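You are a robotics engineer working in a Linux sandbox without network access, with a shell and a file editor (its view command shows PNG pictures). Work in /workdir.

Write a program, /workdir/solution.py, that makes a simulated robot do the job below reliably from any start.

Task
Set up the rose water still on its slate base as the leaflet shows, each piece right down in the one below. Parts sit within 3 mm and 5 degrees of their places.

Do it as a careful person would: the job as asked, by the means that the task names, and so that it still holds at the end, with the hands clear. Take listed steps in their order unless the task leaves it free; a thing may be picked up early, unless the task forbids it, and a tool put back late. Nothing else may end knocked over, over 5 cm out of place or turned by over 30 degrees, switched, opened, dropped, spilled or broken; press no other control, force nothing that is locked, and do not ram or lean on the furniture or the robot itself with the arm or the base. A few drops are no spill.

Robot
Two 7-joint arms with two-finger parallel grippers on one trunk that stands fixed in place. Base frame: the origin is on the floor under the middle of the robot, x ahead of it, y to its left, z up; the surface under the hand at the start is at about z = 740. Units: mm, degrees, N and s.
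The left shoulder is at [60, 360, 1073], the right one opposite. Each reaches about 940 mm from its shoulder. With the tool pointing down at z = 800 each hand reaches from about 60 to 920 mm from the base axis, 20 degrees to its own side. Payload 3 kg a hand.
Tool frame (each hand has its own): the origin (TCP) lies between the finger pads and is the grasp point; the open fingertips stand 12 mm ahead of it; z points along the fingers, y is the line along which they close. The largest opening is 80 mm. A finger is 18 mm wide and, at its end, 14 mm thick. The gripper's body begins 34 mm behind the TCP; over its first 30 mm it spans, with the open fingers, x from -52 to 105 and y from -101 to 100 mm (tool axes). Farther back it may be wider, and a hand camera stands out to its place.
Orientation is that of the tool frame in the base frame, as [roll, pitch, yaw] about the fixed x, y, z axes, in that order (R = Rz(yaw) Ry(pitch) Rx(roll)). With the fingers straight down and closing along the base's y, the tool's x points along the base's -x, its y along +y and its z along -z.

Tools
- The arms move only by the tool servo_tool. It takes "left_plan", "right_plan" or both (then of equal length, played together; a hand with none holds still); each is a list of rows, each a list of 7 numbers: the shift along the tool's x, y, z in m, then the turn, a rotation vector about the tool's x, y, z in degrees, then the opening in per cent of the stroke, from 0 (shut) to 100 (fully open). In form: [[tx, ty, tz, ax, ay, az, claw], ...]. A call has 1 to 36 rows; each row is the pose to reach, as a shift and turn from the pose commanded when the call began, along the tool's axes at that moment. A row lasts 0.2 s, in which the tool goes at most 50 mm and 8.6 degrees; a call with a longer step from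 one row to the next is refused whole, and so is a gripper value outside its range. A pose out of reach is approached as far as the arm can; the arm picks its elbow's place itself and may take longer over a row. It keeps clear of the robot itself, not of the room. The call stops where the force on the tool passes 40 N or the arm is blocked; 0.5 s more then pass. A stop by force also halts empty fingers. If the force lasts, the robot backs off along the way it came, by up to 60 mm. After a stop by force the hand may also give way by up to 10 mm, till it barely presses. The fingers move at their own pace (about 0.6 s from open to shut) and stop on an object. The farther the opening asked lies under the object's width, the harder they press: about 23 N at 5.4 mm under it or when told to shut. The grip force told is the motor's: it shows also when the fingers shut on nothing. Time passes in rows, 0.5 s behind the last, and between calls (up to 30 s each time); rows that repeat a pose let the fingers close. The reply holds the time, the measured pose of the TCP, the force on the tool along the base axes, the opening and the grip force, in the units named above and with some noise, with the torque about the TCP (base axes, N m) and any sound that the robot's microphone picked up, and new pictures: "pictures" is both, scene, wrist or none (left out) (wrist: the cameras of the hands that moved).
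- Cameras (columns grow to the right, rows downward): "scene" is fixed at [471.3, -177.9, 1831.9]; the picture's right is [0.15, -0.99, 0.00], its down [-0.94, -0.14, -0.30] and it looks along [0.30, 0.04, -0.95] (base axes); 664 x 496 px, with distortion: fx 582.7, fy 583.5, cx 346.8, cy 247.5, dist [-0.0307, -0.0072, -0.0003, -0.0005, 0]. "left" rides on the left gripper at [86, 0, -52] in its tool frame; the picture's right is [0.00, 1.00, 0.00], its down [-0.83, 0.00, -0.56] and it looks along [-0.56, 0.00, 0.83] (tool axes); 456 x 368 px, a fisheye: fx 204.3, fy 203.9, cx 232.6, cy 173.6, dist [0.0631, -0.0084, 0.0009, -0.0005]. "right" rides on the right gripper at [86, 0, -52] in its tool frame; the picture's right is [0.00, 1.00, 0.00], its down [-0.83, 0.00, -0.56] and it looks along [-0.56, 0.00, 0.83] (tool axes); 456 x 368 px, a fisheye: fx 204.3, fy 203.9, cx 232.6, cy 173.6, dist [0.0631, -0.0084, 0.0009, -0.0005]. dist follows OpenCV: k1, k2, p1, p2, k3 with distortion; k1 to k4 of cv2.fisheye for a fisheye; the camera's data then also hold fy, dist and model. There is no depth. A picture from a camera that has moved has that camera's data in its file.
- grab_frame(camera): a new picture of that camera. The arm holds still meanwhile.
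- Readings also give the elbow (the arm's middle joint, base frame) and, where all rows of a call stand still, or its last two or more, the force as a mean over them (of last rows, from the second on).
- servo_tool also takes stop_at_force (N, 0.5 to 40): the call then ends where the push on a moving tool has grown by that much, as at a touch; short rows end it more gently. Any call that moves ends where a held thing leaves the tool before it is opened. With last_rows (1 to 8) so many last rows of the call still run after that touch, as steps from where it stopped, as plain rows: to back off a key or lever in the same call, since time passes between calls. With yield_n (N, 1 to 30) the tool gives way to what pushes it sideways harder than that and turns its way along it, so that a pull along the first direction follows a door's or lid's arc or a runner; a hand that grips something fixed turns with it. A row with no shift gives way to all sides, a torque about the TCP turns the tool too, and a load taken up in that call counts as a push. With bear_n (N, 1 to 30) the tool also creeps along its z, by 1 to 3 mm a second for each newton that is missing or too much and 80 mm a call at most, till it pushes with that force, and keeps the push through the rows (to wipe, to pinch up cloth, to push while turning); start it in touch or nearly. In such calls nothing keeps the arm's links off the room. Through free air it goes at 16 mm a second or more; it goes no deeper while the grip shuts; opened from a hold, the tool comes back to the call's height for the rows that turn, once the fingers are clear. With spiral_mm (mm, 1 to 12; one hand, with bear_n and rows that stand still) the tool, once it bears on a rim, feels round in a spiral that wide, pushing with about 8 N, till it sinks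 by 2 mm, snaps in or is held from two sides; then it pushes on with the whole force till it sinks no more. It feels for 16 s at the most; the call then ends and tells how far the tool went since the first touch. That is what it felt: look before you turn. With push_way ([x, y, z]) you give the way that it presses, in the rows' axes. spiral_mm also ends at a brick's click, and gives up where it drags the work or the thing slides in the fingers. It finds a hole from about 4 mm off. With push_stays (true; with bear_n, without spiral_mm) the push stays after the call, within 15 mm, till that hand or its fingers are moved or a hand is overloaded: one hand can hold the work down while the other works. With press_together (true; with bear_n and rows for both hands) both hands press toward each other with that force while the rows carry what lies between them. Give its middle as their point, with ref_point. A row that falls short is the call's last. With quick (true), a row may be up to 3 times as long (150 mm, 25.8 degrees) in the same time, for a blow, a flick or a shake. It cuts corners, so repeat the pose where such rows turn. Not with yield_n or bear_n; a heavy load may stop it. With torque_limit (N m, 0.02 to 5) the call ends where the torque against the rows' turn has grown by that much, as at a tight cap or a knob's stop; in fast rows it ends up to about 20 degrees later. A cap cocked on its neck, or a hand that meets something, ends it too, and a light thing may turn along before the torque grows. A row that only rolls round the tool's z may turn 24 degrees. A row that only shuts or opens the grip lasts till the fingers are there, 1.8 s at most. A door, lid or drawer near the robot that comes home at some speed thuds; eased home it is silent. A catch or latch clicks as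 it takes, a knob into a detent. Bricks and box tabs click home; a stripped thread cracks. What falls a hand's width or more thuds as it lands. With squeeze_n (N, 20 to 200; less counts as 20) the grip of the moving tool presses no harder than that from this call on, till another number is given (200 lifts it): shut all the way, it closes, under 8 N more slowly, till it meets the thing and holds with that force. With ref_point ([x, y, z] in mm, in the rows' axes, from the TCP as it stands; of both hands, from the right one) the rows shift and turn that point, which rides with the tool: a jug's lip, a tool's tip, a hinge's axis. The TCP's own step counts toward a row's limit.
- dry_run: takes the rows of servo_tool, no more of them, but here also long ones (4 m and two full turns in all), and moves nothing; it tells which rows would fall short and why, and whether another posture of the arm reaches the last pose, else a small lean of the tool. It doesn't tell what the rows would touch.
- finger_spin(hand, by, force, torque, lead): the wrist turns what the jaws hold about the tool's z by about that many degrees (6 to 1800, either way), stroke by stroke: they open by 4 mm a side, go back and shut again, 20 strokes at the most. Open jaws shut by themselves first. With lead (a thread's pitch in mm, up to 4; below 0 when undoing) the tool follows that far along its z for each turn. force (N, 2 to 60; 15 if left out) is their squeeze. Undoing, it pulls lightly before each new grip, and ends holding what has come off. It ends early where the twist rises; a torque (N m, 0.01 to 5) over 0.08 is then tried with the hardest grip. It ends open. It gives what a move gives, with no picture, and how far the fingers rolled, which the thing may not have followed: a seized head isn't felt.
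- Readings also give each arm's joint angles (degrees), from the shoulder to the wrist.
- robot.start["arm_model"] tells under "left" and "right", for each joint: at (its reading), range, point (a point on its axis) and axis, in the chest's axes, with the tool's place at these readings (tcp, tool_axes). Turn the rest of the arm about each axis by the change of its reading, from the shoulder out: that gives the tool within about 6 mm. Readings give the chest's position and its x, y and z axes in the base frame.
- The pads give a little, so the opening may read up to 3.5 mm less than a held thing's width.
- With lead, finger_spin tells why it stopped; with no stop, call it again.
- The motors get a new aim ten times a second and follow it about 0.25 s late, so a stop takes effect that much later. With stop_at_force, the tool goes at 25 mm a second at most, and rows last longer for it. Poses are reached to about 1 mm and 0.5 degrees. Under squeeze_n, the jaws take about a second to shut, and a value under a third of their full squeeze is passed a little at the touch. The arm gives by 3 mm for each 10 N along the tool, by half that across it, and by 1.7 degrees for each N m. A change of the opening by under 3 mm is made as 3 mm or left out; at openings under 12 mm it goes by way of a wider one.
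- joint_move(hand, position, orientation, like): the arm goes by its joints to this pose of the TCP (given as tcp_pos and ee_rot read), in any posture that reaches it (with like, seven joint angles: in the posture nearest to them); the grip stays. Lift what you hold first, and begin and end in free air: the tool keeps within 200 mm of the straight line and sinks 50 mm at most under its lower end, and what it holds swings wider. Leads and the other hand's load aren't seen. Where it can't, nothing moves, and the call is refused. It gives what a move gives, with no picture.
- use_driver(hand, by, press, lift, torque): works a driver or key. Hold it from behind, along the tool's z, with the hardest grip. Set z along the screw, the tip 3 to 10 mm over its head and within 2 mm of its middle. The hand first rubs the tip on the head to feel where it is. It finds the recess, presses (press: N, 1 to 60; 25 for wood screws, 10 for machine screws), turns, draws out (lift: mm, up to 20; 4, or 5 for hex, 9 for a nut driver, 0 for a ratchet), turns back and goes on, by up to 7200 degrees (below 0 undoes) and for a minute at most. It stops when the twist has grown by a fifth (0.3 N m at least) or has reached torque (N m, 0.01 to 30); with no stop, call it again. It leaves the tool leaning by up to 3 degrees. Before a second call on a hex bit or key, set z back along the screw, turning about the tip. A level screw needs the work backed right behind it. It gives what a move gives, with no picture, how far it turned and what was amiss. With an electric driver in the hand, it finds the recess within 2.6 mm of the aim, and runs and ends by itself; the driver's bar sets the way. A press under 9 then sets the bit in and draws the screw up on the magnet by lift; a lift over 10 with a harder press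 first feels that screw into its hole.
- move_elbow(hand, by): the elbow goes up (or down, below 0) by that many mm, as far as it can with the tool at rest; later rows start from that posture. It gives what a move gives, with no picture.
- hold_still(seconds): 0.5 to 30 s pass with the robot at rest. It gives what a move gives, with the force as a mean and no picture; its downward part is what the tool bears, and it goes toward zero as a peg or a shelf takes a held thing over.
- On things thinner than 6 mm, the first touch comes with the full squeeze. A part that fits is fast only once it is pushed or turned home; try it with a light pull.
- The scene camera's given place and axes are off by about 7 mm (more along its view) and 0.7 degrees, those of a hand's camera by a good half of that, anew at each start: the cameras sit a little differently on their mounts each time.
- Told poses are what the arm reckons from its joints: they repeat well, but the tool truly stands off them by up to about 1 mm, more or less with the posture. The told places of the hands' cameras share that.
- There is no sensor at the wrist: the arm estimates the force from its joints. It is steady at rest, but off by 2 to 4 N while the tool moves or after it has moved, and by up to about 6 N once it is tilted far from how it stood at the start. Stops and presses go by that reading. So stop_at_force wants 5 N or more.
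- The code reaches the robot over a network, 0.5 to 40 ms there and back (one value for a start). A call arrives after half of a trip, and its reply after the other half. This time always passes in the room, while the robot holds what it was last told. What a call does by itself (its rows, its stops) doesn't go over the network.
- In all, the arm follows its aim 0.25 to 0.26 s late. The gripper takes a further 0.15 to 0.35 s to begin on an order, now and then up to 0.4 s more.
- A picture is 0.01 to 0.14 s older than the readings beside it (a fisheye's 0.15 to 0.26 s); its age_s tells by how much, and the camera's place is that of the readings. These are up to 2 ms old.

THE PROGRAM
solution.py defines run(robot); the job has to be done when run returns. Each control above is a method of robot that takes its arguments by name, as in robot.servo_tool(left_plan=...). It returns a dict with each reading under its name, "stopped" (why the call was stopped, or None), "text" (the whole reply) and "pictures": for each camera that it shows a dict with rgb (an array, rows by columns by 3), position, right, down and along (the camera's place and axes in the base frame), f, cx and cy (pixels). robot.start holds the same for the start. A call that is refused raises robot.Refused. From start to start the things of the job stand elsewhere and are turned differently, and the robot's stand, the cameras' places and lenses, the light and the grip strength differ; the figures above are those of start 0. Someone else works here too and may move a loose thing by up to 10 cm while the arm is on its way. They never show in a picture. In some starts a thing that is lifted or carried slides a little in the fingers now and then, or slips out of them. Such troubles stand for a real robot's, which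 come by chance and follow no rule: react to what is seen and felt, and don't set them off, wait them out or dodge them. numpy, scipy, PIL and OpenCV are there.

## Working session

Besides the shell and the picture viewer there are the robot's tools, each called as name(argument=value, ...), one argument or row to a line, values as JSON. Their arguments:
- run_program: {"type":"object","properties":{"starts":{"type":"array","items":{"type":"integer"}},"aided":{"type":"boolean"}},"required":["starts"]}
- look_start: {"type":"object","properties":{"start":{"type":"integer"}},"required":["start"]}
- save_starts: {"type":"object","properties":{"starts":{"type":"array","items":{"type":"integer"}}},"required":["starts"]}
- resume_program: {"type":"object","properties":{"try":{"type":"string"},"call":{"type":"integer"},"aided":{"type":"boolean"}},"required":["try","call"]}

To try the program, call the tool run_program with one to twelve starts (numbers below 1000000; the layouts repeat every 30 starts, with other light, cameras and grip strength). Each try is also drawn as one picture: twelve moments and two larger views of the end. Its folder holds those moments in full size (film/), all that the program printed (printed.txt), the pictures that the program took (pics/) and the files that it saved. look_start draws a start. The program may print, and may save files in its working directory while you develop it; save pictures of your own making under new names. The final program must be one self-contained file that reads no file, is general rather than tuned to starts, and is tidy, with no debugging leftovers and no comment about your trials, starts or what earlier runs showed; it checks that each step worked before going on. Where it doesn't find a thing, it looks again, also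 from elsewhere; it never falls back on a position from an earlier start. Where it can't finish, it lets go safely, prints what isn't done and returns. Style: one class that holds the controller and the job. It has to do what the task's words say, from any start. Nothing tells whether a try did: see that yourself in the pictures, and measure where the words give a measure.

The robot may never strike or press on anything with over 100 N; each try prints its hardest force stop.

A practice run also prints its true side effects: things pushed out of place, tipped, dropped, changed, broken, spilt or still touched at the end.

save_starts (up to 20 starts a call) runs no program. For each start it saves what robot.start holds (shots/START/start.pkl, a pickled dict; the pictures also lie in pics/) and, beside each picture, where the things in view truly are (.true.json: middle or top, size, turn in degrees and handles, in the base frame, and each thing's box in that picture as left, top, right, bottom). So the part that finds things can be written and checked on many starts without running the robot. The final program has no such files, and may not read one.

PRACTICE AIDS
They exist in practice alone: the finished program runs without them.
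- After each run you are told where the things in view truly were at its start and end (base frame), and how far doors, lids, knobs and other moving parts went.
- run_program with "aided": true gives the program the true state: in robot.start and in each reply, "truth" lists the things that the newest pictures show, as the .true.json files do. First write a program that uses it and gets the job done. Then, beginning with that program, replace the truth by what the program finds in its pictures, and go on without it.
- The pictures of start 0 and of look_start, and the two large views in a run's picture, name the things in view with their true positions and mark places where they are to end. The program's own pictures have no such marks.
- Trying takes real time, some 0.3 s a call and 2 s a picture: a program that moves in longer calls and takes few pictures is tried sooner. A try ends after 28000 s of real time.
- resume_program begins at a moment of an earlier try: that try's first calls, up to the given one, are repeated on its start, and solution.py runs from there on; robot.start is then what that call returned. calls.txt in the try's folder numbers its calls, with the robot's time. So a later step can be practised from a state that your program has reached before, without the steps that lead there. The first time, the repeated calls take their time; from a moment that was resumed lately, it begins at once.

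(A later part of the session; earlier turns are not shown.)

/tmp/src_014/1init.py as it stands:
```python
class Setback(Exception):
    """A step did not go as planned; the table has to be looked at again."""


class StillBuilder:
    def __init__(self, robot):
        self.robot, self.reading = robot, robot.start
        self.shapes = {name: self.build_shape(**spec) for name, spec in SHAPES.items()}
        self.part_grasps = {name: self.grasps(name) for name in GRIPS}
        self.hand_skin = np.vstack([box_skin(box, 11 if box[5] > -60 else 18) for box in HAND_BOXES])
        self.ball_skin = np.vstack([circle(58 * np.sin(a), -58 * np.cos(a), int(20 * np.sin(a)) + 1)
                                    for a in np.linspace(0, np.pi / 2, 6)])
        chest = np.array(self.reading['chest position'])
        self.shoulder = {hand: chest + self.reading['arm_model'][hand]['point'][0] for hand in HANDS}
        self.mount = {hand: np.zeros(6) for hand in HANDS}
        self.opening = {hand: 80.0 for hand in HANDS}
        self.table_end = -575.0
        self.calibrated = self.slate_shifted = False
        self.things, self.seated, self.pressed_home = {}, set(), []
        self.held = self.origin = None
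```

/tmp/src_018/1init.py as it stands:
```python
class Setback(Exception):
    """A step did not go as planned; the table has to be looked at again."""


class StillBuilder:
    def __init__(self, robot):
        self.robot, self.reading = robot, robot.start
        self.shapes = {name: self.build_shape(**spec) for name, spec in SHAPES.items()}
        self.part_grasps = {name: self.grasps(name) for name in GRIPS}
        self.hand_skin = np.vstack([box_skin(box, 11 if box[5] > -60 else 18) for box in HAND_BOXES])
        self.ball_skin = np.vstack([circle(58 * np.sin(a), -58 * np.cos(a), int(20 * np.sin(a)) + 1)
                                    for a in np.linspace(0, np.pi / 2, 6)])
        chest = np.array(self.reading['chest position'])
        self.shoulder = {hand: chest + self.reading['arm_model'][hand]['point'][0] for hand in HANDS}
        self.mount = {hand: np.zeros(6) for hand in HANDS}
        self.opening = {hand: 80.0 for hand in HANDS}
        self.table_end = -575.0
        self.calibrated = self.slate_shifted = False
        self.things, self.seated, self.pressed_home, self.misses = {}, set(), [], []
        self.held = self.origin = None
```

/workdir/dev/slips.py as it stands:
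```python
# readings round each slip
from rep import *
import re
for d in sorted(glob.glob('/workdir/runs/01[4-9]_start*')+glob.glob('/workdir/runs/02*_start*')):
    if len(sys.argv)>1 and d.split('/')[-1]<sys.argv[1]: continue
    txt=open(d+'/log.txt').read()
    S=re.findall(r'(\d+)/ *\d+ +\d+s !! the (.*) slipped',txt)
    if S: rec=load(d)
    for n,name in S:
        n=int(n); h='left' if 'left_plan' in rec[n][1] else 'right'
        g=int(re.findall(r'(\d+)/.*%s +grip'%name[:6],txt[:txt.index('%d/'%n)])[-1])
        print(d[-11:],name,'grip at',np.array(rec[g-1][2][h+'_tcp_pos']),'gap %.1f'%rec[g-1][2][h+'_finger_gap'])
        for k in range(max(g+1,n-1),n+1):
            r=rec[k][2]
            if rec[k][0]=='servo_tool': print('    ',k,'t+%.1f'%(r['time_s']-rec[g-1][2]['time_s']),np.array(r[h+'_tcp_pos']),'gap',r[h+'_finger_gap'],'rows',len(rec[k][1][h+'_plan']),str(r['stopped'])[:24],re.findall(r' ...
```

run_program(
  starts=[20,21,22,23,24,26],
)

```text
start 20: the program ran to its end; ended at 399 s after 211 calls; force stops 0; side effects: none; picture: runs/021_start20/film.png
truly, at the start (base frame, mm): slate base middle [752.0, 53.0, 754.0], turned 92.0 degrees; tea light middle [590.0, 118.0, 748.0], turned 31.0 degrees; stove sleeve middle [596.0, 212.0, 762.0], turned -101.0 degrees; copper boiler middle [657.0, 333.0, 786.0], turned 151.0 degrees; petal column middle [825.0, 244.0, 768.0], turned 117.0 degrees; onion head middle [819.0, 366.0, 770.0], turned -170.0 degrees; rose water bottle middle [629.0, -43.0, 782.0], turned -33.0 degrees; coil cooler middle [912.0, -141.0, 792.0], turned 38.0 degrees; swan neck pipe middle [768.0, -229.0, 802.0], turned -79.0 degrees; pipe rest middle [768.0, -228.0, 777.0], turned -79.0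 degrees; cooler block middle [630.0, -135.0, 753.0], turned -90.0 degrees; name plate middle [660.0, 550.0, 765.0], turned -90.0 degrees; plate block middle [660.0, 550.0, 750.0], turned -90.0 degrees
truly, at the end (base frame, mm): slate base middle [752.0, 53.0, 754.0], turned 92.0 degrees; stove sleeve middle [754.0, -1.0, 778.0], turned -101.0 degrees; copper boiler middle [755.0, -2.0, 839.0], turned 152.0 degrees; petal column middle [755.0, -1.0, 903.0], turned 117.0 degrees; onion head middle [754.0, -1.0, 951.0], turned -173.0 degrees; rose water bottle middle [750.0, 118.0, 798.0], turned -69.0 degrees; coil cooler middle [749.0, 118.0, 877.0], turned 3.0 degrees; swan neck pipe middle [751.0, 59.0, 966.0], turned 93.0 degrees; name plate middle [660.0, 550.0, 765.0], turned -90.0 degrees; plate block middle [660.0, 550.0, 750.0], turned -90.0 degrees; rose block middle [650.0, 655.0, 755.0], turned -90.0 degrees; cooler block middle [630.0, -135.0, 753.0], turned -90.0 degrees
Setback: the bottle slipped out of the fingers.
remaining []

start 21: the program ran to its end; ended at 554 s after 301 calls; force stops 0; side effects: none; picture: runs/021_start21/film.png
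truly, at the start (base frame, mm): slate base middle [788.0, 64.0, 754.0], turned -89.0 degrees; tea light middle [623.0, 177.0, 748.0], turned 63.0 degrees; stove sleeve middle [719.0, 437.0, 762.0], turned -154.0 degrees; copper boiler middle [684.0, 305.0, 786.0], turned -109.0 degrees; petal column middle [876.0, 258.0, 768.0], turned 126.0 degrees; onion head middle [877.0, 415.0, 770.0], turned -131.0 degrees; rose water bottle middle [670.0, 30.0, 782.0], turned -90.0 degrees; coil cooler middle [613.0, -268.0, 792.0], turned 103.0 degrees; swan neck pipe middle [803.0, -220.0, 802.0], turned -126.0 degrees; cooler block middle [630.0, -135.0, 753.0], turned -90.0 degrees; pipe rest middle [803.0, -220.0, 777.0], turned -126.0 degrees; leaflet middle [1015.0, -174.0, 873.0], turned -99.0 degrees; name plate middle [660.0, 550.0, 765.0], turned -90.0 degrees
truly, at the end (base frame, mm): slate base middle [788.0, 64.0, 754.0], turned -89.0 degrees; stove sleeve middle [786.0, 119.0, 778.0], turned -133.0 degrees; copper boiler middle [786.0, 119.0, 839.0], turned -109.0 degrees; petal column middle [785.0, 120.0, 903.0], turned 126.0 degrees; onion head middle [786.0, 119.0, 951.0], turned -147.0 degrees; rose water bottle middle [789.0, -1.0, 798.0], turned -90.0 degrees; coil cooler middle [789.0, -2.0, 877.0], turned 128.0 degrees; swan neck pipe middle [787.0, 58.0, 966.0], turned -89.0 degrees; rose head middle [651.0, 656.0, 788.0], turned -50.0 degrees; name plate middle [660.0, 550.0, 765.0], turned -90.0 degrees; plate block middle [660.0, 550.0, 750.0], turned -90.0 degrees; rose block middle [650.0, 655.0, 755.0], turned -90.0 degrees; cooler block middle [630.0, -135.0, 753.0], turned -90.0 degrees
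Setback: the tea light slipped out of the fingers.
Setback: the stove sleeve slipped out of the fingers.
Setback: the onion head slipped out of the fingers.
remaining []

start 22: the program ran to its end; ended at 360 s after 197 calls; force stops 0; side effects: none; picture: runs/021_start22/film.png
truly, at the start (base frame, mm): slate base middle [791.0, 39.0, 754.0], turned -173.0 degrees; tea light middle [666.0, -103.0, 748.0], turned 164.0 degrees; stove sleeve middle [657.0, 255.0, 762.0], turned -25.0 degrees; copper boiler middle [785.0, 216.0, 786.0], turned 152.0 degrees; petal column middle [680.0, 358.0, 768.0], turned -136.0 degrees; onion head middle [588.0, 24.0, 770.0], turned 94.0 degrees; rose water bottle middle [746.0, -139.0, 782.0], turned 89.0 degrees; coil cooler middle [833.0, -122.0, 792.0], turned 127.0 degrees; swan neck pipe middle [720.0, -268.0, 802.0], turned -98.0 degrees; cooler block middle [630.0, -185.0, 753.0], turned -90.0 degrees; pipe rest middle [720.0, -268.0, 777.0], turned -98.0 degrees; name plate middle [660.0, 500.0, 765.0], turned -90.0 degrees; plate block middle [660.0, 500.0, 750.0], turned -90.0 degrees
truly, at the end (base frame, mm): slate base middle [756.0, 53.0, 754.0], turned -171.0 degrees; stove sleeve middle [810.0, 60.0, 778.0], turned -1.0 degrees; copper boiler middle [810.0, 60.0, 839.0], turned 151.0 degrees; petal column middle [811.0, 60.0, 903.0], turned -136.0 degrees; onion head middle [811.0, 60.0, 951.0], turned 94.0 degrees; rose water bottle middle [691.0, 43.0, 798.0], turned 89.0 degrees; coil cooler middle [692.0, 43.0, 877.0], turned 127.0 degrees; swan neck pipe middle [751.0, 52.0, 966.0], turned -171.0 degrees; name plate middle [660.0, 500.0, 765.0], turned -90.0 degrees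; plate block middle [660.0, 500.0, 750.0], turned -90.0 degrees; rose block middle [650.0, 605.0, 755.0], turned -90.0 degrees; cooler block middle [630.0, -185.0, 753.0], turned -90.0 degrees; pipe rest middle [720.0, -268.0, 777.0], turned -98.0 degrees
remaining []

start 23: the program ran to its end; ended at 349 s after 192 calls; force stops 0; side effects: none; picture: runs/021_start23/film.png
truly, at the start (base frame, mm): slate base middle [761.0, -111.0, 754.0], turned -93.0 degrees; tea light middle [628.0, 26.0, 748.0], turned 153.0 degrees; stove sleeve middle [665.0, 294.0, 762.0], turned 87.0 degrees; copper boiler middle [635.0, 122.0, 786.0], turned -100.0 degrees; petal column middle [836.0, 88.0, 768.0], turned -91.0 degrees; onion head middle [907.0, 198.0, 770.0], turned 87.0 degrees; rose water bottle middle [618.0, -183.0, 782.0], turned -60.0 degrees; coil cooler middle [618.0, -101.0, 792.0], turned -82.0 degrees; swan neck pipe middle [792.0, -340.0, 802.0], turned -98.0 degrees; cooler block middle [630.0, -285.0, 753.0], turned -90.0 degrees; pipe rest middle [792.0, -339.0, 777.0], turned -98.0 degrees; name plate middle [660.0, 400.0, 765.0], turned -90.0 degrees; plate block middle [660.0, 400.0, 750.0], turned -90.0 degrees
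truly, at the end (base frame, mm): slate base middle [761.0, -111.0, 754.0], turned -93.0 degrees; stove sleeve middle [764.0, -57.0, 778.0], turned 75.0 degrees; copper boiler middle [765.0, -58.0, 839.0], turned -99.0 degrees; petal column middle [764.0, -58.0, 903.0], turned -79.0 degrees; onion head middle [764.0, -57.0, 951.0], turned 76.0 degrees; rose water bottle middle [758.0, -177.0, 798.0], turned -60.0 degrees; coil cooler middle [759.0, -177.0, 877.0], turned -82.0 degrees; swan neck pipe middle [761.0, -117.0, 966.0], turned -93.0 degrees; rose head middle [651.0, 506.0, 788.0], turned -50.0 degrees; cooler block middle [630.0, -285.0, 753.0], turned -90.0 degrees; rose block middle [650.0, 505.0, 755.0], turned -90.0 degrees; name plate middle [660.0, 400.0, 765.0], turned -90.0 degrees; plate block middle [660.0, 400.0, 750.0], turned -90.0 degrees
remaining []

start 24: the program ran to its end; ended at 343 s after 196 calls; force stops 0; side effects: none; picture: runs/021_start24/film.png
truly, at the start (base frame, mm): slate base middle [783.0, -42.0, 754.0], turned -95.0 degrees; tea light middle [812.0, 149.0, 748.0], turned -82.0 degrees; stove sleeve middle [652.0, 243.0, 762.0], turned -106.0 degrees; copper boiler middle [610.0, 95.0, 786.0], turned -162.0 degrees; petal column middle [731.0, 151.0, 768.0], turned -16.0 degrees; onion head middle [920.0, 178.0, 770.0], turned 24.0 degrees; rose water bottle middle [630.0, -24.0, 782.0], turned 10.0 degrees; coil cooler middle [675.0, -448.0, 792.0], turned 21.0 degrees; swan neck pipe middle [780.0, -282.0, 802.0], turned -103.0 degrees; cooler block middle [630.0, -285.0, 753.0], turned -90.0 degrees; pipe rest middle [781.0, -282.0, 777.0], turned -103.0 degrees; name plate middle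 [660.0, 400.0, 765.0], turned -90.0 degrees; plate block middle [660.0, 400.0, 750.0], turned -90.0 degrees; rose head middle [651.0, 506.0, 788.0], turned -50.0 degrees; rose block middle [650.0, 505.0, 755.0], turned -90.0 degrees; glass dome middle [800.0, 455.0, 822.0], turned -90.0 degrees
truly, at the end (base frame, mm): slate base middle [783.0, -42.0, 754.0], turned -95.0 degrees; stove sleeve middle [789.0, 12.0, 778.0], turned -81.0 degrees; copper boiler middle [788.0, 11.0, 839.0], turned -162.0 degrees; petal column middle [787.0, 12.0, 903.0], turned -15.0 degrees; onion head middle [787.0, 13.0, 951.0], turned 12.0 degrees; rose water bottle middle [778.0, -108.0, 798.0], turned 11.0 degrees; coil cooler middle [778.0, -108.0, 877.0], turned 21.0 degrees; swan neck pipe middle [782.0, -47.0, 966.0], turned -95.0 degrees; rose head middle [651.0, 506.0, 788.0], turned -50.0 degrees; cooler block middle [630.0, -285.0, 753.0], turned -90.0 degrees; rose block middle [650.0, 505.0, 755.0], turned -90.0 degrees; name plate middle [660.0, 400.0, 765.0], turned -90.0 degrees; plate block middle [660.0, 400.0, 750.0], turned -90.0 degrees
remaining []

start 26: the program ran to its end; ended at 408 s after 223 calls; force stops 0; side effects: none; picture: runs/021_start26/film.png
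truly, at the start (base frame, mm): slate base middle [783.0, -1.0, 754.0], turned 93.0 degrees; tea light middle [655.0, 72.0, 748.0], turned 101.0 degrees; stove sleeve middle [602.0, 151.0, 762.0], turned -33.0 degrees; copper boiler middle [657.0, 262.0, 786.0], turned 86.0 degrees; petal column middle [796.0, 229.0, 768.0], turned -107.0 degrees; onion head middle [617.0, 382.0, 770.0], turned -17.0 degrees; rose water bottle middle [643.0, -9.0, 782.0], turned 141.0 degrees; coil cooler middle [851.0, -206.0, 792.0], turned -174.0 degrees; swan neck pipe middle [756.0, -235.0, 802.0], turned -75.0 degrees; cooler block middle [630.0, -185.0, 753.0], turned -90.0 degrees; name plate middle [660.0, 500.0, 765.0], turned -90.0 degrees; pipe rest middle [756.0, -235.0, 777.0], turned -75.0 degrees; plate block middle [660.0, 500.0, 750.0], turned -90.0 degrees; rose head middle [651.0, 606.0, 788.0], turned -50.0 degrees; glass dome middle [800.0, 555.0, 822.0], turned -90.0 degrees; rose block middle [650.0, 605.0, 755.0], turned -90.0 degrees
truly, at the end (base frame, mm): slate base middle [783.0, -1.0, 754.0], turned 93.0 degrees; stove sleeve middle [786.0, -57.0, 778.0], turned -33.0 degrees; copper boiler middle [785.0, -57.0, 839.0], turned 74.0 degrees; petal column middle [785.0, -58.0, 903.0], turned -119.0 degrees; onion head middle [785.0, -57.0, 951.0], turned -40.0 degrees; rose water bottle middle [779.0, 64.0, 798.0], turned 143.0 degrees; coil cooler middle [779.0, 63.0, 877.0], turned -78.0 degrees; swan neck pipe middle [783.0, 3.0, 966.0], turned 93.0 degrees; rose head middle [651.0, 606.0, 788.0], turned -50.0 degrees; name plate middle [660.0, 500.0, 765.0], turned -90.0 degrees; plate block middle [660.0, 500.0, 750.0], turned -90.0 degrees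; rose block middle [650.0, 605.0, 755.0], turned -90.0 degrees; cooler block middle [630.0, -185.0, 753.0], turned -90.0 degrees
remaining []
```

```bash
cd /workdir/dev; python3 sm.py 021 | cut -c1-140; python3 slips.py 021 | cut -c1-120
```

```text
== 20
   call 129 stopped in row 5 (left hand): the held thing left the tool; the commanded pose is now the measured one
129/49  244s !! the bottle slipped out of the fingers
169/64  312s bottle placed d[1.7 -1.9 1.7] r[-2.6 -1.5 0.0] m0.72 n192 at[751.4 118.3 757.7]
193/73  364s pipe   grip   d[-0.3 -0.1 0.1] r[-0.0 0.0 -0.0] m0.27 n83 at[768.0 -229.5 752.1] gap 68.0 7.5 F 0 38
== 21
   call 43 stopped in row 6 (left hand): the held thing left the tool; the commanded pose is now the measured one
 43/17   82s !! the tea light slipped out of the fingers
   call 88 stopped in row 10 (left hand): the held thing left the tool; the commanded pose is now the measured one
 88/34  161s !! the stove sleeve slipped out of the fingers
115/45  204s stove  close  [696.8 383.8 769.0] m0.78 axis [-57.3 0.7 -0.0]
115/45  204s stove  fallen [696.8 383.8 769.0] m0.78 axis [-57.3 0.7 -0.0]
115/45  204s boiler plan   [682.8 305.6 740.0] left lean -0 cost 4.6 yaw -60->-60 [580.0 240.0 740.0]
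129/49  245s stove  plan   [696.8 383.8 769.0] left lean 12 cost 11.8 yaw -1->10 [600.0 400.0 740.0]
144/54  281s stove  hover  d[-8.7 -0.7 0.0] r[-0.0 0.0 0.0] m0.68 n235
   call 200 stopped in row 4 (left hand): the held thing left the tool; the commanded pose is now the measured one
200/75  378s !! the onion head slipped out of the fingers
== 22
186/72  340s pipe   load   d[-2.6 -1.5 1.2] r[0.1 -0.5 0.2] m0.76 n331
== 23
181/68  329s pipe   load   d[-0.4 -2.4 1.8] r[0.0 0.1 -0.1] m0.74 n330
== 24
 47/19   90s tea li press  d[-0.2 -0.6 3.0] r[0.0 0.1 -0.0] m0.34 n48
 49/20   91s tea li load   d[-0.2 0.1 -4.4] r[0.0 0.0 -0.0] m0.90 n51
 51/20   95s tea li press  d[0.3 -0.3 3.4] r[0.1 0.1 -0.0] m0.34 n48
 55/21  101s tea li press  d[-0.8 0.0 4.2] r[0.1 0.1 -0.0] m0.34 n48
174/66  306s pipe   hover  d[-3.1 3.8 0.0] r[0.0 -0.0 0.1] m0.66 n163
178/68  311s pipe   grip   d[0.2 -0.0 0.0] r[0.0 0.1 -0.2] m0.28 n79 at[781.3 -277.8 752.0] gap 31.5 7.3 F 0 40
== 26
 50/19   95s tea li press  d[0.0 0.8 3.6] r[0.2 0.1 -0.0] m0.66 n46
 81/30  150s boiler low    d[1.8 -1.4 0.0] r[-0.0 0.0 0.0] m0.41 n233
101/38  184s petal  grip   d[0.3 -1.4 0.0] r[-0.0 0.0 -0.0] m0.25 n154 at[795.0 227.7 740.0] gap 58.0 73.4 F 28 0
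108/41  195s petal  load   d[5.8 -2.9 0.5] r[-3.1 -7.0 0.0] m0.34 n144
126/48  230s onion  load   d[1.0 -1.5 -2.4] r[-0.6 -0.3 -0.0] m0.55 n150
144/55  258s bottle load   d[4.0 -4.7 -0.1] r[-5.0 -4.4 0.0] m0.42 n126
146/55  264s bottle press  d[0.5 -0.3 13.3] r[-0.1 0.0 0.0] m0.34 n123
150/56  270s bottle press  d[0.5 -0.2 12.7] r[0.1 0.2 -0.0] m0.34 n123
152/57  271s bottle load   d[-2.8 3.0 -3.9] r[4.7 4.3 -0.0] m0.47 n138
154/57  277s bottle press  d[1.0 -1.0 9.9] r[-0.2 -0.1 0.0] m0.34 n123
155/57  279s bottle press2 d[0.5 -0.7 9.9] r[-0.1 -0.0 0.0] m0.34 n123
157/58  281s bottle load   d[0.5 -0.4 1.6] r[-0.3 -0.4 0.0] m0.39 n133
159/58  286s bottle press  d[1.2 -0.6 9.7] r[0.1 -0.1 0.0] m0.34 n123
160/58  289s bottle press2 d[1.8 -1.0 9.0] r[-0.2 -0.6 0.0] m0.34 n123
164/59  296s bottle press  d[0.6 0.2 11.1] r[-0.0 -0.1 0.0] m0.34 n123
168/60  302s bottle press  d[-0.0 -0.1 11.5] r[-0.2 -0.2 0.0] m0.34 n123
172/61  308s bottle press  d[-0.5 -0.5 12.0] r[-0.4 -0.1 0.0] m0.34 n123
176/62  315s bottle press  d[1.3 -0.8 8.5] r[-0.3 -0.3 0.0] m0.34 n123
177/62  318s bottle press2 d[-0.1 0.5 0.2] r[-0.5 -0.5 0.0] m0.34 n123
204/72  370s pipe   grip   d[0.9 0.3 -0.2] r[-0.0 0.0 -0.1] m0.28 n85 at[757.2 -234.4 751.8] gap 67.6 7.5 F 0 41
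021_start20 bottle grip at [628.8 -41.2 795.5] gap 52.7
     128 t+1.8 [628.6 -40.8 810.9] gap 52.7 rows 6 None []
     129 t+3.6 [632.5   3.9 820.6] gap 25.5 rows 13 stopped in row 5 (left h []
021_start21 tea light grip at [623.4 176.6 758.8] gap 36.7
     42 t+1.8 [623.6 176.8 774.6] gap 36.7 rows 6 None []
     43 t+3.5 [657.  132.7 792.2] gap 12.7 rows 11 stopped in row 6 (left h []
021_start21 stove sleeve grip at [717.7 437.1 763. ] gap 58.5
     87 t+1.8 [718.2 437.4 778.6] gap 58.5 rows 6 None []
     88 t+4.2 [740.7 351.1 877.2] gap 0.0 rows 24 stopped in row 10 (left  []
021_start21 onion head grip at [875.9 416.1 801.7] gap 16.4
     199 t+1.8 [875.6 416.3 817.1] gap 16.4 rows 6 None []
     200 t+3.4 [850.3 390.5 824.1] gap 0.0 rows 36 stopped in row 4 (left h []
```

```bash
cd /workdir; ls; wc -l src/*; cat mk.sh
```

```text
dev
layouts.json
mk.sh
pics
runs
shots
solution.py
src
start0
tab.py
  248 src/0head.py
   26 src/1init.py
  418 src/2see.py
  403 src/3plan.py
  114 src/4move.py
  499 src/5job.py
    2 src/9run.py
 1710 total
#!/bin/bash
cd /workdir
if [ "$1" = final ]; then cat src/[0-9]*.py > solution.py; else cat src/[0-8]*.py dev/tail.py > solution.py; fi
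python3 -c "import ast;ast.parse(open('solution.py').read())" && wc -l solution.py
```

```bash
cd /workdir; cat src/0head.py src/1init.py
```

```text
"""Sets up the rose water still on its slate base.

Things are found by colour in several hand-camera pictures and then measured by
fitting their outlines. Lengths are in mm, angles in degrees, in the base frame.
"""
from contextlib import contextmanager
from types import SimpleNamespace as Record

import cv2
import numpy as np
from scipy import ndimage
from scipy.spatial.transform import Rotation, Slerp

TABLE, TABLE_FRONT = 740.0, 532.0
UP = np.array([0.0, 0.0, 1.0])
HANDS = {'left': 1, 'right': -1}
OTHER_HAND = {'left': 'right', 'right': 'left'}

# Shapes in their own frame, with the origin under the middle of the foot.
#   rims: visible circles (r, z); walls: outlines (r, z) that show as silhouettes;
#   solid: opaque sections (r, z); boxes: (x0, x1, y0, y1, z0, z1); tube: centre line (x, z);
#   rings: (colour, weight, r, z) and marks: (colour, weight, xs, ys, z) are colour probes.
SHAPES = {
    'tea light': dict(
        rims=[(19, 0), (19, 16)], walls=[[(19, 0), (19, 16)]],
        solid=[[(0, 0), (19, 0), (19, 16), (0, 16)]],
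        rings=[('white', 1, 12, 16), ('white', -1, 30, 16)]),
    'stove sleeve': dict(
        rims=[(29, 0), (29, 45), (26, 45), (26, 0)], walls=[[(29, 0), (29, 45)]],
        solid=[[(26, 0), (29, 0), (29, 45), (26, 45)]],
        rings=[('dark', .5, 25, 40), ('dark', .5, 25, 16), ('dark', -1, 44, 24)]),
    'boiler': dict(
        rims=[(24.6, 0), (29.5, 92), (26.3, 92), (29.5, 72)],
        walls=[[(29.5, 72), (29.5, 92)], [(24.6, 0), (24.6, 6)],
               [(33, 8), (40, 17), (44.3, 28), (45.4, 39), (44, 50), (39.4, 61), (31, 71)]],
        solid=[[(0, 0), (24.6, 0), (24.6, 6), (30, 6), (33, 8), (40, 17), (44.3, 28), (45.4, 39),
                (44, 50), (39.4, 61), (29.5, 72), (29.5, 92), (26.3, 92), (26.3, 10), (0, 10)]],
        rings=[('copper', .6, 39, 40), ('copper', .4, 25, 88), ('copper', -1, 62, 40)]),
    'petal column': dict(
        rims=[(25.5, 0), (29.5, 10), (29.5, 17.5), (29.5, 42.5), (29.5, 56), (26.3, 56), (26.3, 42.5)],
        walls=[[(25.5, 0), (25.5, 10)], [(29.5, 10), (29.5, 17.5)], [(29.5, 42.5), (29.5, 56)]],
        solid=[[(0, 0), (25.5, 0), (25.5, 10), (29.5, 10), (29.5, 17.5), (23, 17.5), (23, 36), (0, 36)],
               [(26.3, 42.5), (29.5, 42.5), (29.5, 56), (26.3, 56)]],
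        rings=[('red', .6, 12, 32), ('copper', .3, 27, 48), ('copper', .3, 24, 16), ('copper', -1, 46, 32)]),
    'onion head': dict(
        rims=[(25.5, 0), (29.5, 10), (29.5, 22), (8.3, 60), (5.8, 60), (8.3, 46)],
        walls=[[(25.5, 0), (25.5, 10)], [(29.5, 10), (29.5, 22)], [(8.3, 46), (8.3, 60)],
               [(29.3, 22), (28.2, 27), (25.2, 32), (19.4, 37.6), (13.6, 42), (8.5, 46)]],
        solid=[[(0, 0), (25.5, 0), (25.5, 10), (29.5, 10), (29.5, 22), (28.2, 27), (25.2, 32),
                (19.4, 37.6), (8.3, 46), (8.3, 60), (5.8, 60), (5.8, 46), (0, 46)]],
        rings=[('copper', .9, 22, 16), ('brass', .3, 4, 56), ('red', -.5, 12, 32), ('copper', -1, 42, 16)]),
    'bottle': dict(
        rims=[(27.2, 15), (27.2, 47.5), (13.4, 85)],
        walls=[[(27, 0), (27, 52), (24, 60), (13, 68)], [(12.3, 68), (12.3, 82)]],
        solid=[[(26, 15), (27.2, 15), (27.2, 47.5), (26, 47.5)]],
        rings=[('grey', .6, 18, 16), ('grey', .4, 20, 40), ('dark', -.5, 20, 32), ('grey', -1, 44, 24)]),
    'coil cooler': dict(
        rims=[(8.5, 0), (27, 14), (27, 22.5), (27, 84), (27, 91.4), (8.3, 105), (5.8, 105), (8.3, 91.4)],
        walls=[[(8.5, 0), (8.5, 14)], [(27, 14), (27, 22.5)], [(27, 84), (27, 91.4)],
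               [(8.3, 91.4), (8.3, 105)]],
        solid=[[(0, 0), (8.5, 0), (8.5, 14), (27, 14), (27, 22.5), (0, 22.5)],
               [(0, 84), (27, 84), (27, 91.4), (8.3, 91.4), (8.3, 105), (5.8, 105), (5.8, 91.4), (0, 91.4)]],
        rings=[('copper', .7, 20, 88), ('copper', .3, 18, 24), ('brass', .3, 4, 104), ('copper', -1, 40, 88)]),
    'pipe': dict(
        tube=[(-60.3, 54), (-60.3, 85), (-58.3, 91.6), (-53.3, 94.7), (-46.3, 94.3), (53.7, 48.3),
              (58.8, 43), (60.3, 36), (60.3, 3)],
        marks=[('copper', 1, (-50,), (0,), 95), ('copper', 1, (-25,), (0,), 84), ('copper', 1, (0,), (0,), 72),
               ('copper', 1, (25,), (0,), 61), ('copper', 1, (50,), (0,), 49), ('copper', 1, (61,), (0,), 28),
               ('copper', -2, (-40,), (-14, 14), 92), ('copper', -2, (0,), (-14, 14), 72),
               ('copper', -2, (50,), (-14, 14), 49)]),
    'pipe rest': dict(
        boxes=[(-78, 78, -25, 25, 0, 8), (-78, -44, -17, 17, 8, 75), (44, 78, -17, 17, 8, 24)]),
    'slate': dict(
        boxes=[(-124.6, 124.6, -64.6, 64.6, 2, 16)],
        marks=[('slate', 1, (-115, -95, -15, 15, 115), (-55, -40, 40, 55), 16),
               ('slate', -.5, (-110, -40, 40, 110), (-80, 80), 16), ('slate', -.5, (-140, 140), (-50, 0, 50), 16),
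               ('brass', .2, (-77, -33), (0,), 20), ('brass', .2, (-55,), (-22, 22), 20),
               ('brass', .2, (35, 95), (0,), 24), ('brass', .2, (65,), (-30, 30), 24)]),
    'small ring': dict(
        rims=[(25.2, 5), (20.2, 4.7)], solid=[[(20.2, 0), (25.2, 0), (25.2, 4.7), (20.2, 4.7)]]),
    'large ring': dict(
        rims=[(31.8, 11.8), (27.7, 11.1)], solid=[[(27.7, 0), (31.8, 0), (31.8, 11.1), (27.7, 11.1)]]),
    'cooler block': dict(
        boxes=[(-37.5, 37.5, -37.5, 37.5, 0, 26)], rims=[(10, 26)],
        rings=[('shade', 1, 4, 24), ('shade', -1, 20, 24), ('grey', -1, 20, 24), ('copper', -1, 20, 24)]),
    'leaflet': dict(
        sheet=(420, 135, 265),
        marks=[('white', 1, range(-200, 201, 50), (4,), 8), ('white', .5, (-200, 200), (24,), 48),
               ('white', -1, range(-200, 201, 50), (-14,), 0), ('white', -.5, (-226, 226), (12,), 24)]),
    'glass dome': dict(
        walls=[[(48, 0), (48, 105), (42, 128), (26, 143), (10, 148), (10, 165)]], rims=[(48, 0)],
        rings=[('brass', 1, 4, 160), ('brass', -1, 24, 160)]),
    'rose': dict(
        walls=[[(42, 0), (42, 30), (25, 32), (25, 92)]],
        rings=[('red', 1, 8, 72), ('red', -1, 36, 72), ('copper', -1, 36, 48)]),
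}
TUBE_RADIUS = 3.8
PIPE_IN_REST, COOLER_IN_BLOCK = 12.0, 10.0

# The leaflet's order. For each part: the piece that it goes into, the height of its foot over that
# piece's foot, and how deep it goes in.
PARTS = {name: Record(seat=seat, rise=rise, depth=depth) for name, seat, rise, depth in [
    ('tea light', 'small ring', 0, 5), ('stove sleeve', 'small ring', 0, 5), ('boiler', 'stove sleeve', 37, 8),
    ('petal column', 'boiler', 82, 10), ('onion head', 'petal column', 46, 10), ('bottle', 'large ring', 0, 12),
    ('coil cooler', 'bottle', 68.7, 14), ('pipe', 'coil cooler', 91.5, 13.5)]}
STACKS = (tuple(PARTS)[:5], tuple(PARTS)[5:])

# Heights and widths at which a thing is gripped, the surest first; further ones for a thing that has fallen or is
# hemmed in; the hardest squeeze for it in N.
GRIPS = {name: Record(usual=usual, further=further, squeeze=squeeze) for name, usual, further, squeeze in [
    ('tea light', [(18.5, 38)], [(8, 38)], 20),
    ('stove sleeve', [(23, 58), (32, 58)], [(42, 58), (13, 58)], 30),
    ('boiler', [(85.5, 59)], [(91, 59)], 35),
    ('petal column', [(33, 59), (50, 59)], [(16, 59)], 30),
    ('onion head', [(59, 17)], [(17, 59)], 30),
    ('bottle', [(54, 54)], [(34, 54), (78, 26)], 30),
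    ('coil cooler', [(75, 54), (87, 54)], [(52, 54), (102, 17), (22, 54)], 30),
    ('pipe', [(69, 8)], [], 45),
    ('large ring', [(14.5, 63)], [], 45)]}
# Tilts from which a part that is let go settles upright.
SETTLING_TILTS = {'tea light': 35, 'stove sleeve': 26, 'boiler': 10, 'petal column': 20, 'onion head': 37,
                  'bottle': 14, 'coil cooler': 0}
# Tilts at which a round part can come to rest.
RESTING_TILTS = {'tea light': (15, 90), 'stove sleeve': (15, 90), 'boiler': (20, 35, 50, 65, 80, 95, 108),
                 'petal column': (15, 75, 90), 'onion head': (15, 68, 90, 108, 125), 'bottle': (15, 75, 90, 105),
                 'coil cooler': (37, 75, 90, 105)}
LYING_TILTS = {'tea light': 90, 'stove sleeve': 90, 'boiler': 105, 'petal column': 90, 'onion head': 122,
               'bottle': 90, 'coil cooler': 90}
RINGS = {'small ring': (-55.3, 0, 16), 'large ring': (65.2, 0, 16)}
PIPE_SLOPE = np.array([.908, 0, -.418])
FINGER_PLAY, EMPTY_HEIGHT, CARRY_CLEARANCE = 14.0, 130.0, 22.0
RELAY_COST = 4.0
USUAL_LEAN, STEEPEST, MOST_SIDEWAYS, MOST_ROLL = 45.0, 63.0, 44.0, 21.0
SURVEY = [(640, 380), (770, 320), (750, 70), (640, 150)]
PARK = {'left': (430, 510, 1090), 'right': (450, -370, 1090)}
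FAINT_MATCH, GOOD_MATCH, SURE_MATCH, PIPE_MATCH = .25, .38, .47, .58
FINDING_ORDER = ('boiler', 'coil cooler', 'onion head', 'rose', 'petal column', 'pipe', 'stove sleeve', 'tea light',
                 'bottle', 'glass dome', 'cooler block')

# Offsets along and across the camera's view at which a part that does not go in is tried.
NUDGES = [(0, 0), (0, 0), (-1.4, 0), (1.4, 0), (0, 1.2), (0, -1.2), (-2.8, 0), (2.8, 0),
          (-1.8, 1.6), (-1.8, -1.6), (1.8, 1.6), (1.8, -1.6)]

# The hand behind the fingers, as boxes in the tool frame.
HAND_BOXES = [(-22, 22, -102, 102, -55, -34), (-32, 32, -102, 102, -105, -55), (-53, -30, -17, 17, -80, -34),
              (72, 106, -15, 15, -78, -40), (30, 72, -6, 6, -90, -56), (-46, 46, -88, 46, -150, -100),
              (-45, 45, -45, 45, -250, -150)]
UPPER_ARM, FOREARM, WRIST_OFFSET, HAND_LENGTH = 326.6, 392.8, 88.0, 207.0

# Grid of the obstacles' height map: first cell, spacing, cells along x and y.
MAP_ORIGIN, MAP_STEP, MAP_SIZE = np.array([450.0, -850.0]), 2.0, (380, 850)

# Grid of the colour search: first cell, spacing, cells along x and y.
GRID_ORIGIN, GRID_STEP, GRID_SIZE = np.array([500.0, -680.0]), 4.0, (160, 350)

# Standard deviations of a fit: shifts along, then turns about the three axes.
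STANDING = (20, 20, 0, 0, 0, 0)
TURNED = (20, 20, 0, 0, 0, 10)
FIXED = (0, 0, 0, 0, 0, 0)
LOOSE = (20, 20, 10, 5, 5, 2)
LYING = (20, 20, 2, 3, 3, 10)
MOUNT = (5, 5, 5, .5, .5, .5)
MOUNT_PLACE = (3, 3, 3, 0, 0, 0)
GRIPPED = (.2, .5, .2, .3, .1, .5)
IN_HAND = (2, .5, 3, .5, 1.5, .5)


def turn(axis, angle):
    return Rotation.from_euler(axis, angle, degrees=True).as_matrix()


def spin(vector):
    return Rotation.from_rotvec(vector, degrees=True).as_matrix()


def tool_axes(yaw, lean=0.0):
    """Fingers down and leaning toward the yaw; the camera is on the side away from it."""
    return turn('z', yaw) @ turn('y', -lean) @ np.diag([-1.0, 1.0, -1.0])


def angle_between(a, b):
    return np.degrees(Rotation.from_matrix(a.T @ b).magnitude())


def unit(v):
    return v / (np.linalg.norm(v, axis=-1, keepdims=True) + 1e-9)


def ramp(x, low, high):
    return np.clip((x - low) / (high - low), 0, 1)


def circle(r, z, count):
    a = np.linspace(0, 2 * np.pi, count, endpoint=False)
    return np.c_[r * np.cos(a), r * np.sin(a), np.full(count, z)]


def along(line, step):
    """Evenly spread points and their directions on a polyline."""
    points, ways = [], []
    for a, b in zip(np.array(line[:-1], float), np.array(line[1:], float)):
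        count = max(1, int(round(np.linalg.norm(b - a) / step)))
        points.append(a + (b - a) * ((np.arange(count) + .5) / count)[:, None])
        ways.append(np.tile(unit(b - a), (count, 1)))
    return np.vstack(points), np.vstack(ways)


def box_skin(box, step):
    axes = [np.linspace(a, b, int(np.ceil((b - a) / step)) + 1) for a, b in zip(box[::2], box[1::2])]
    points = np.stack(np.meshgrid(*axes), -1).reshape(-1, 3)
    return points[(np.isclose(points, box[::2]) | np.isclose(points, box[1::2])).any(1)]


def seats_of(name):
    return ('onion head', 'coil cooler') if name == 'pipe' else (PARTS[name].seat,)


def least_match(name):
    """The share of a part's edges that must show; those of the black sleeve are faint on the slate."""
    return FAINT_MATCH if name == 'stove sleeve' else GOOD_MATCH


def tilt_of(R):
    """The angle between a frame's z and the vertical."""
    return np.degrees(np.arccos(np.clip(R[..., 2, 2], -1, 1)))


def bearing(way):
    return np.degrees(np.arctan2(way[..., 1], way[..., 0]))


def is_upright(thing):
    return thing.shape.round and tilt_of(thing.R) < 1


def has_fallen(thing):
    return thing.shape.round and tilt_of(thing.R) > 20


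def cheapest(plans):
    return min(filter(None, plans), key=lambda plan: plan.cost, default=None)


def sample(image, uv, mode=cv2.INTER_LINEAR):
    uv = np.ascontiguousarray(uv, np.float32)
    return cv2.remap(image, uv, None, mode, borderMode=cv2.BORDER_REPLICATE)


class Setback(Exception):
    """A step did not go as planned; the table has to be looked at again."""


class Moved(Setback):
    """A thing has left its place or the fingers."""


class StillBuilder:
    def __init__(self, robot):
        self.robot, self.reading = robot, robot.start
        self.shapes = {name: self.build_shape(**spec) for name, spec in SHAPES.items()}
        self.part_grasps = {name: self.grasps(name) for name in GRIPS}
        self.hand_skin = np.vstack([box_skin(box, 11 if box[5] > -60 else 18) for box in HAND_BOXES])
        self.ball_skin = np.vstack([circle(58 * np.sin(a), -58 * np.cos(a), int(20 * np.sin(a)) + 1)
                                    for a in np.linspace(0, np.pi / 2, 6)])
        chest = np.array(self.reading['chest position'])
        self.shoulder = {hand: chest + self.reading['arm_model'][hand]['point'][0] for hand in HANDS}
        self.mount = {hand: np.zeros(6) for hand in HANDS}
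        self.opening = {hand: 80.0 for hand in HANDS}
        self.table_end = -575.0
        self.calibrated = self.slate_shifted = False
        self.things, self.seated, self.pressed_home, self.misses = {}, set(), [], []
        self.held = self.origin = None
        self.last_places, self.failed_holds = {}, {hand: [] for hand in HANDS}
```

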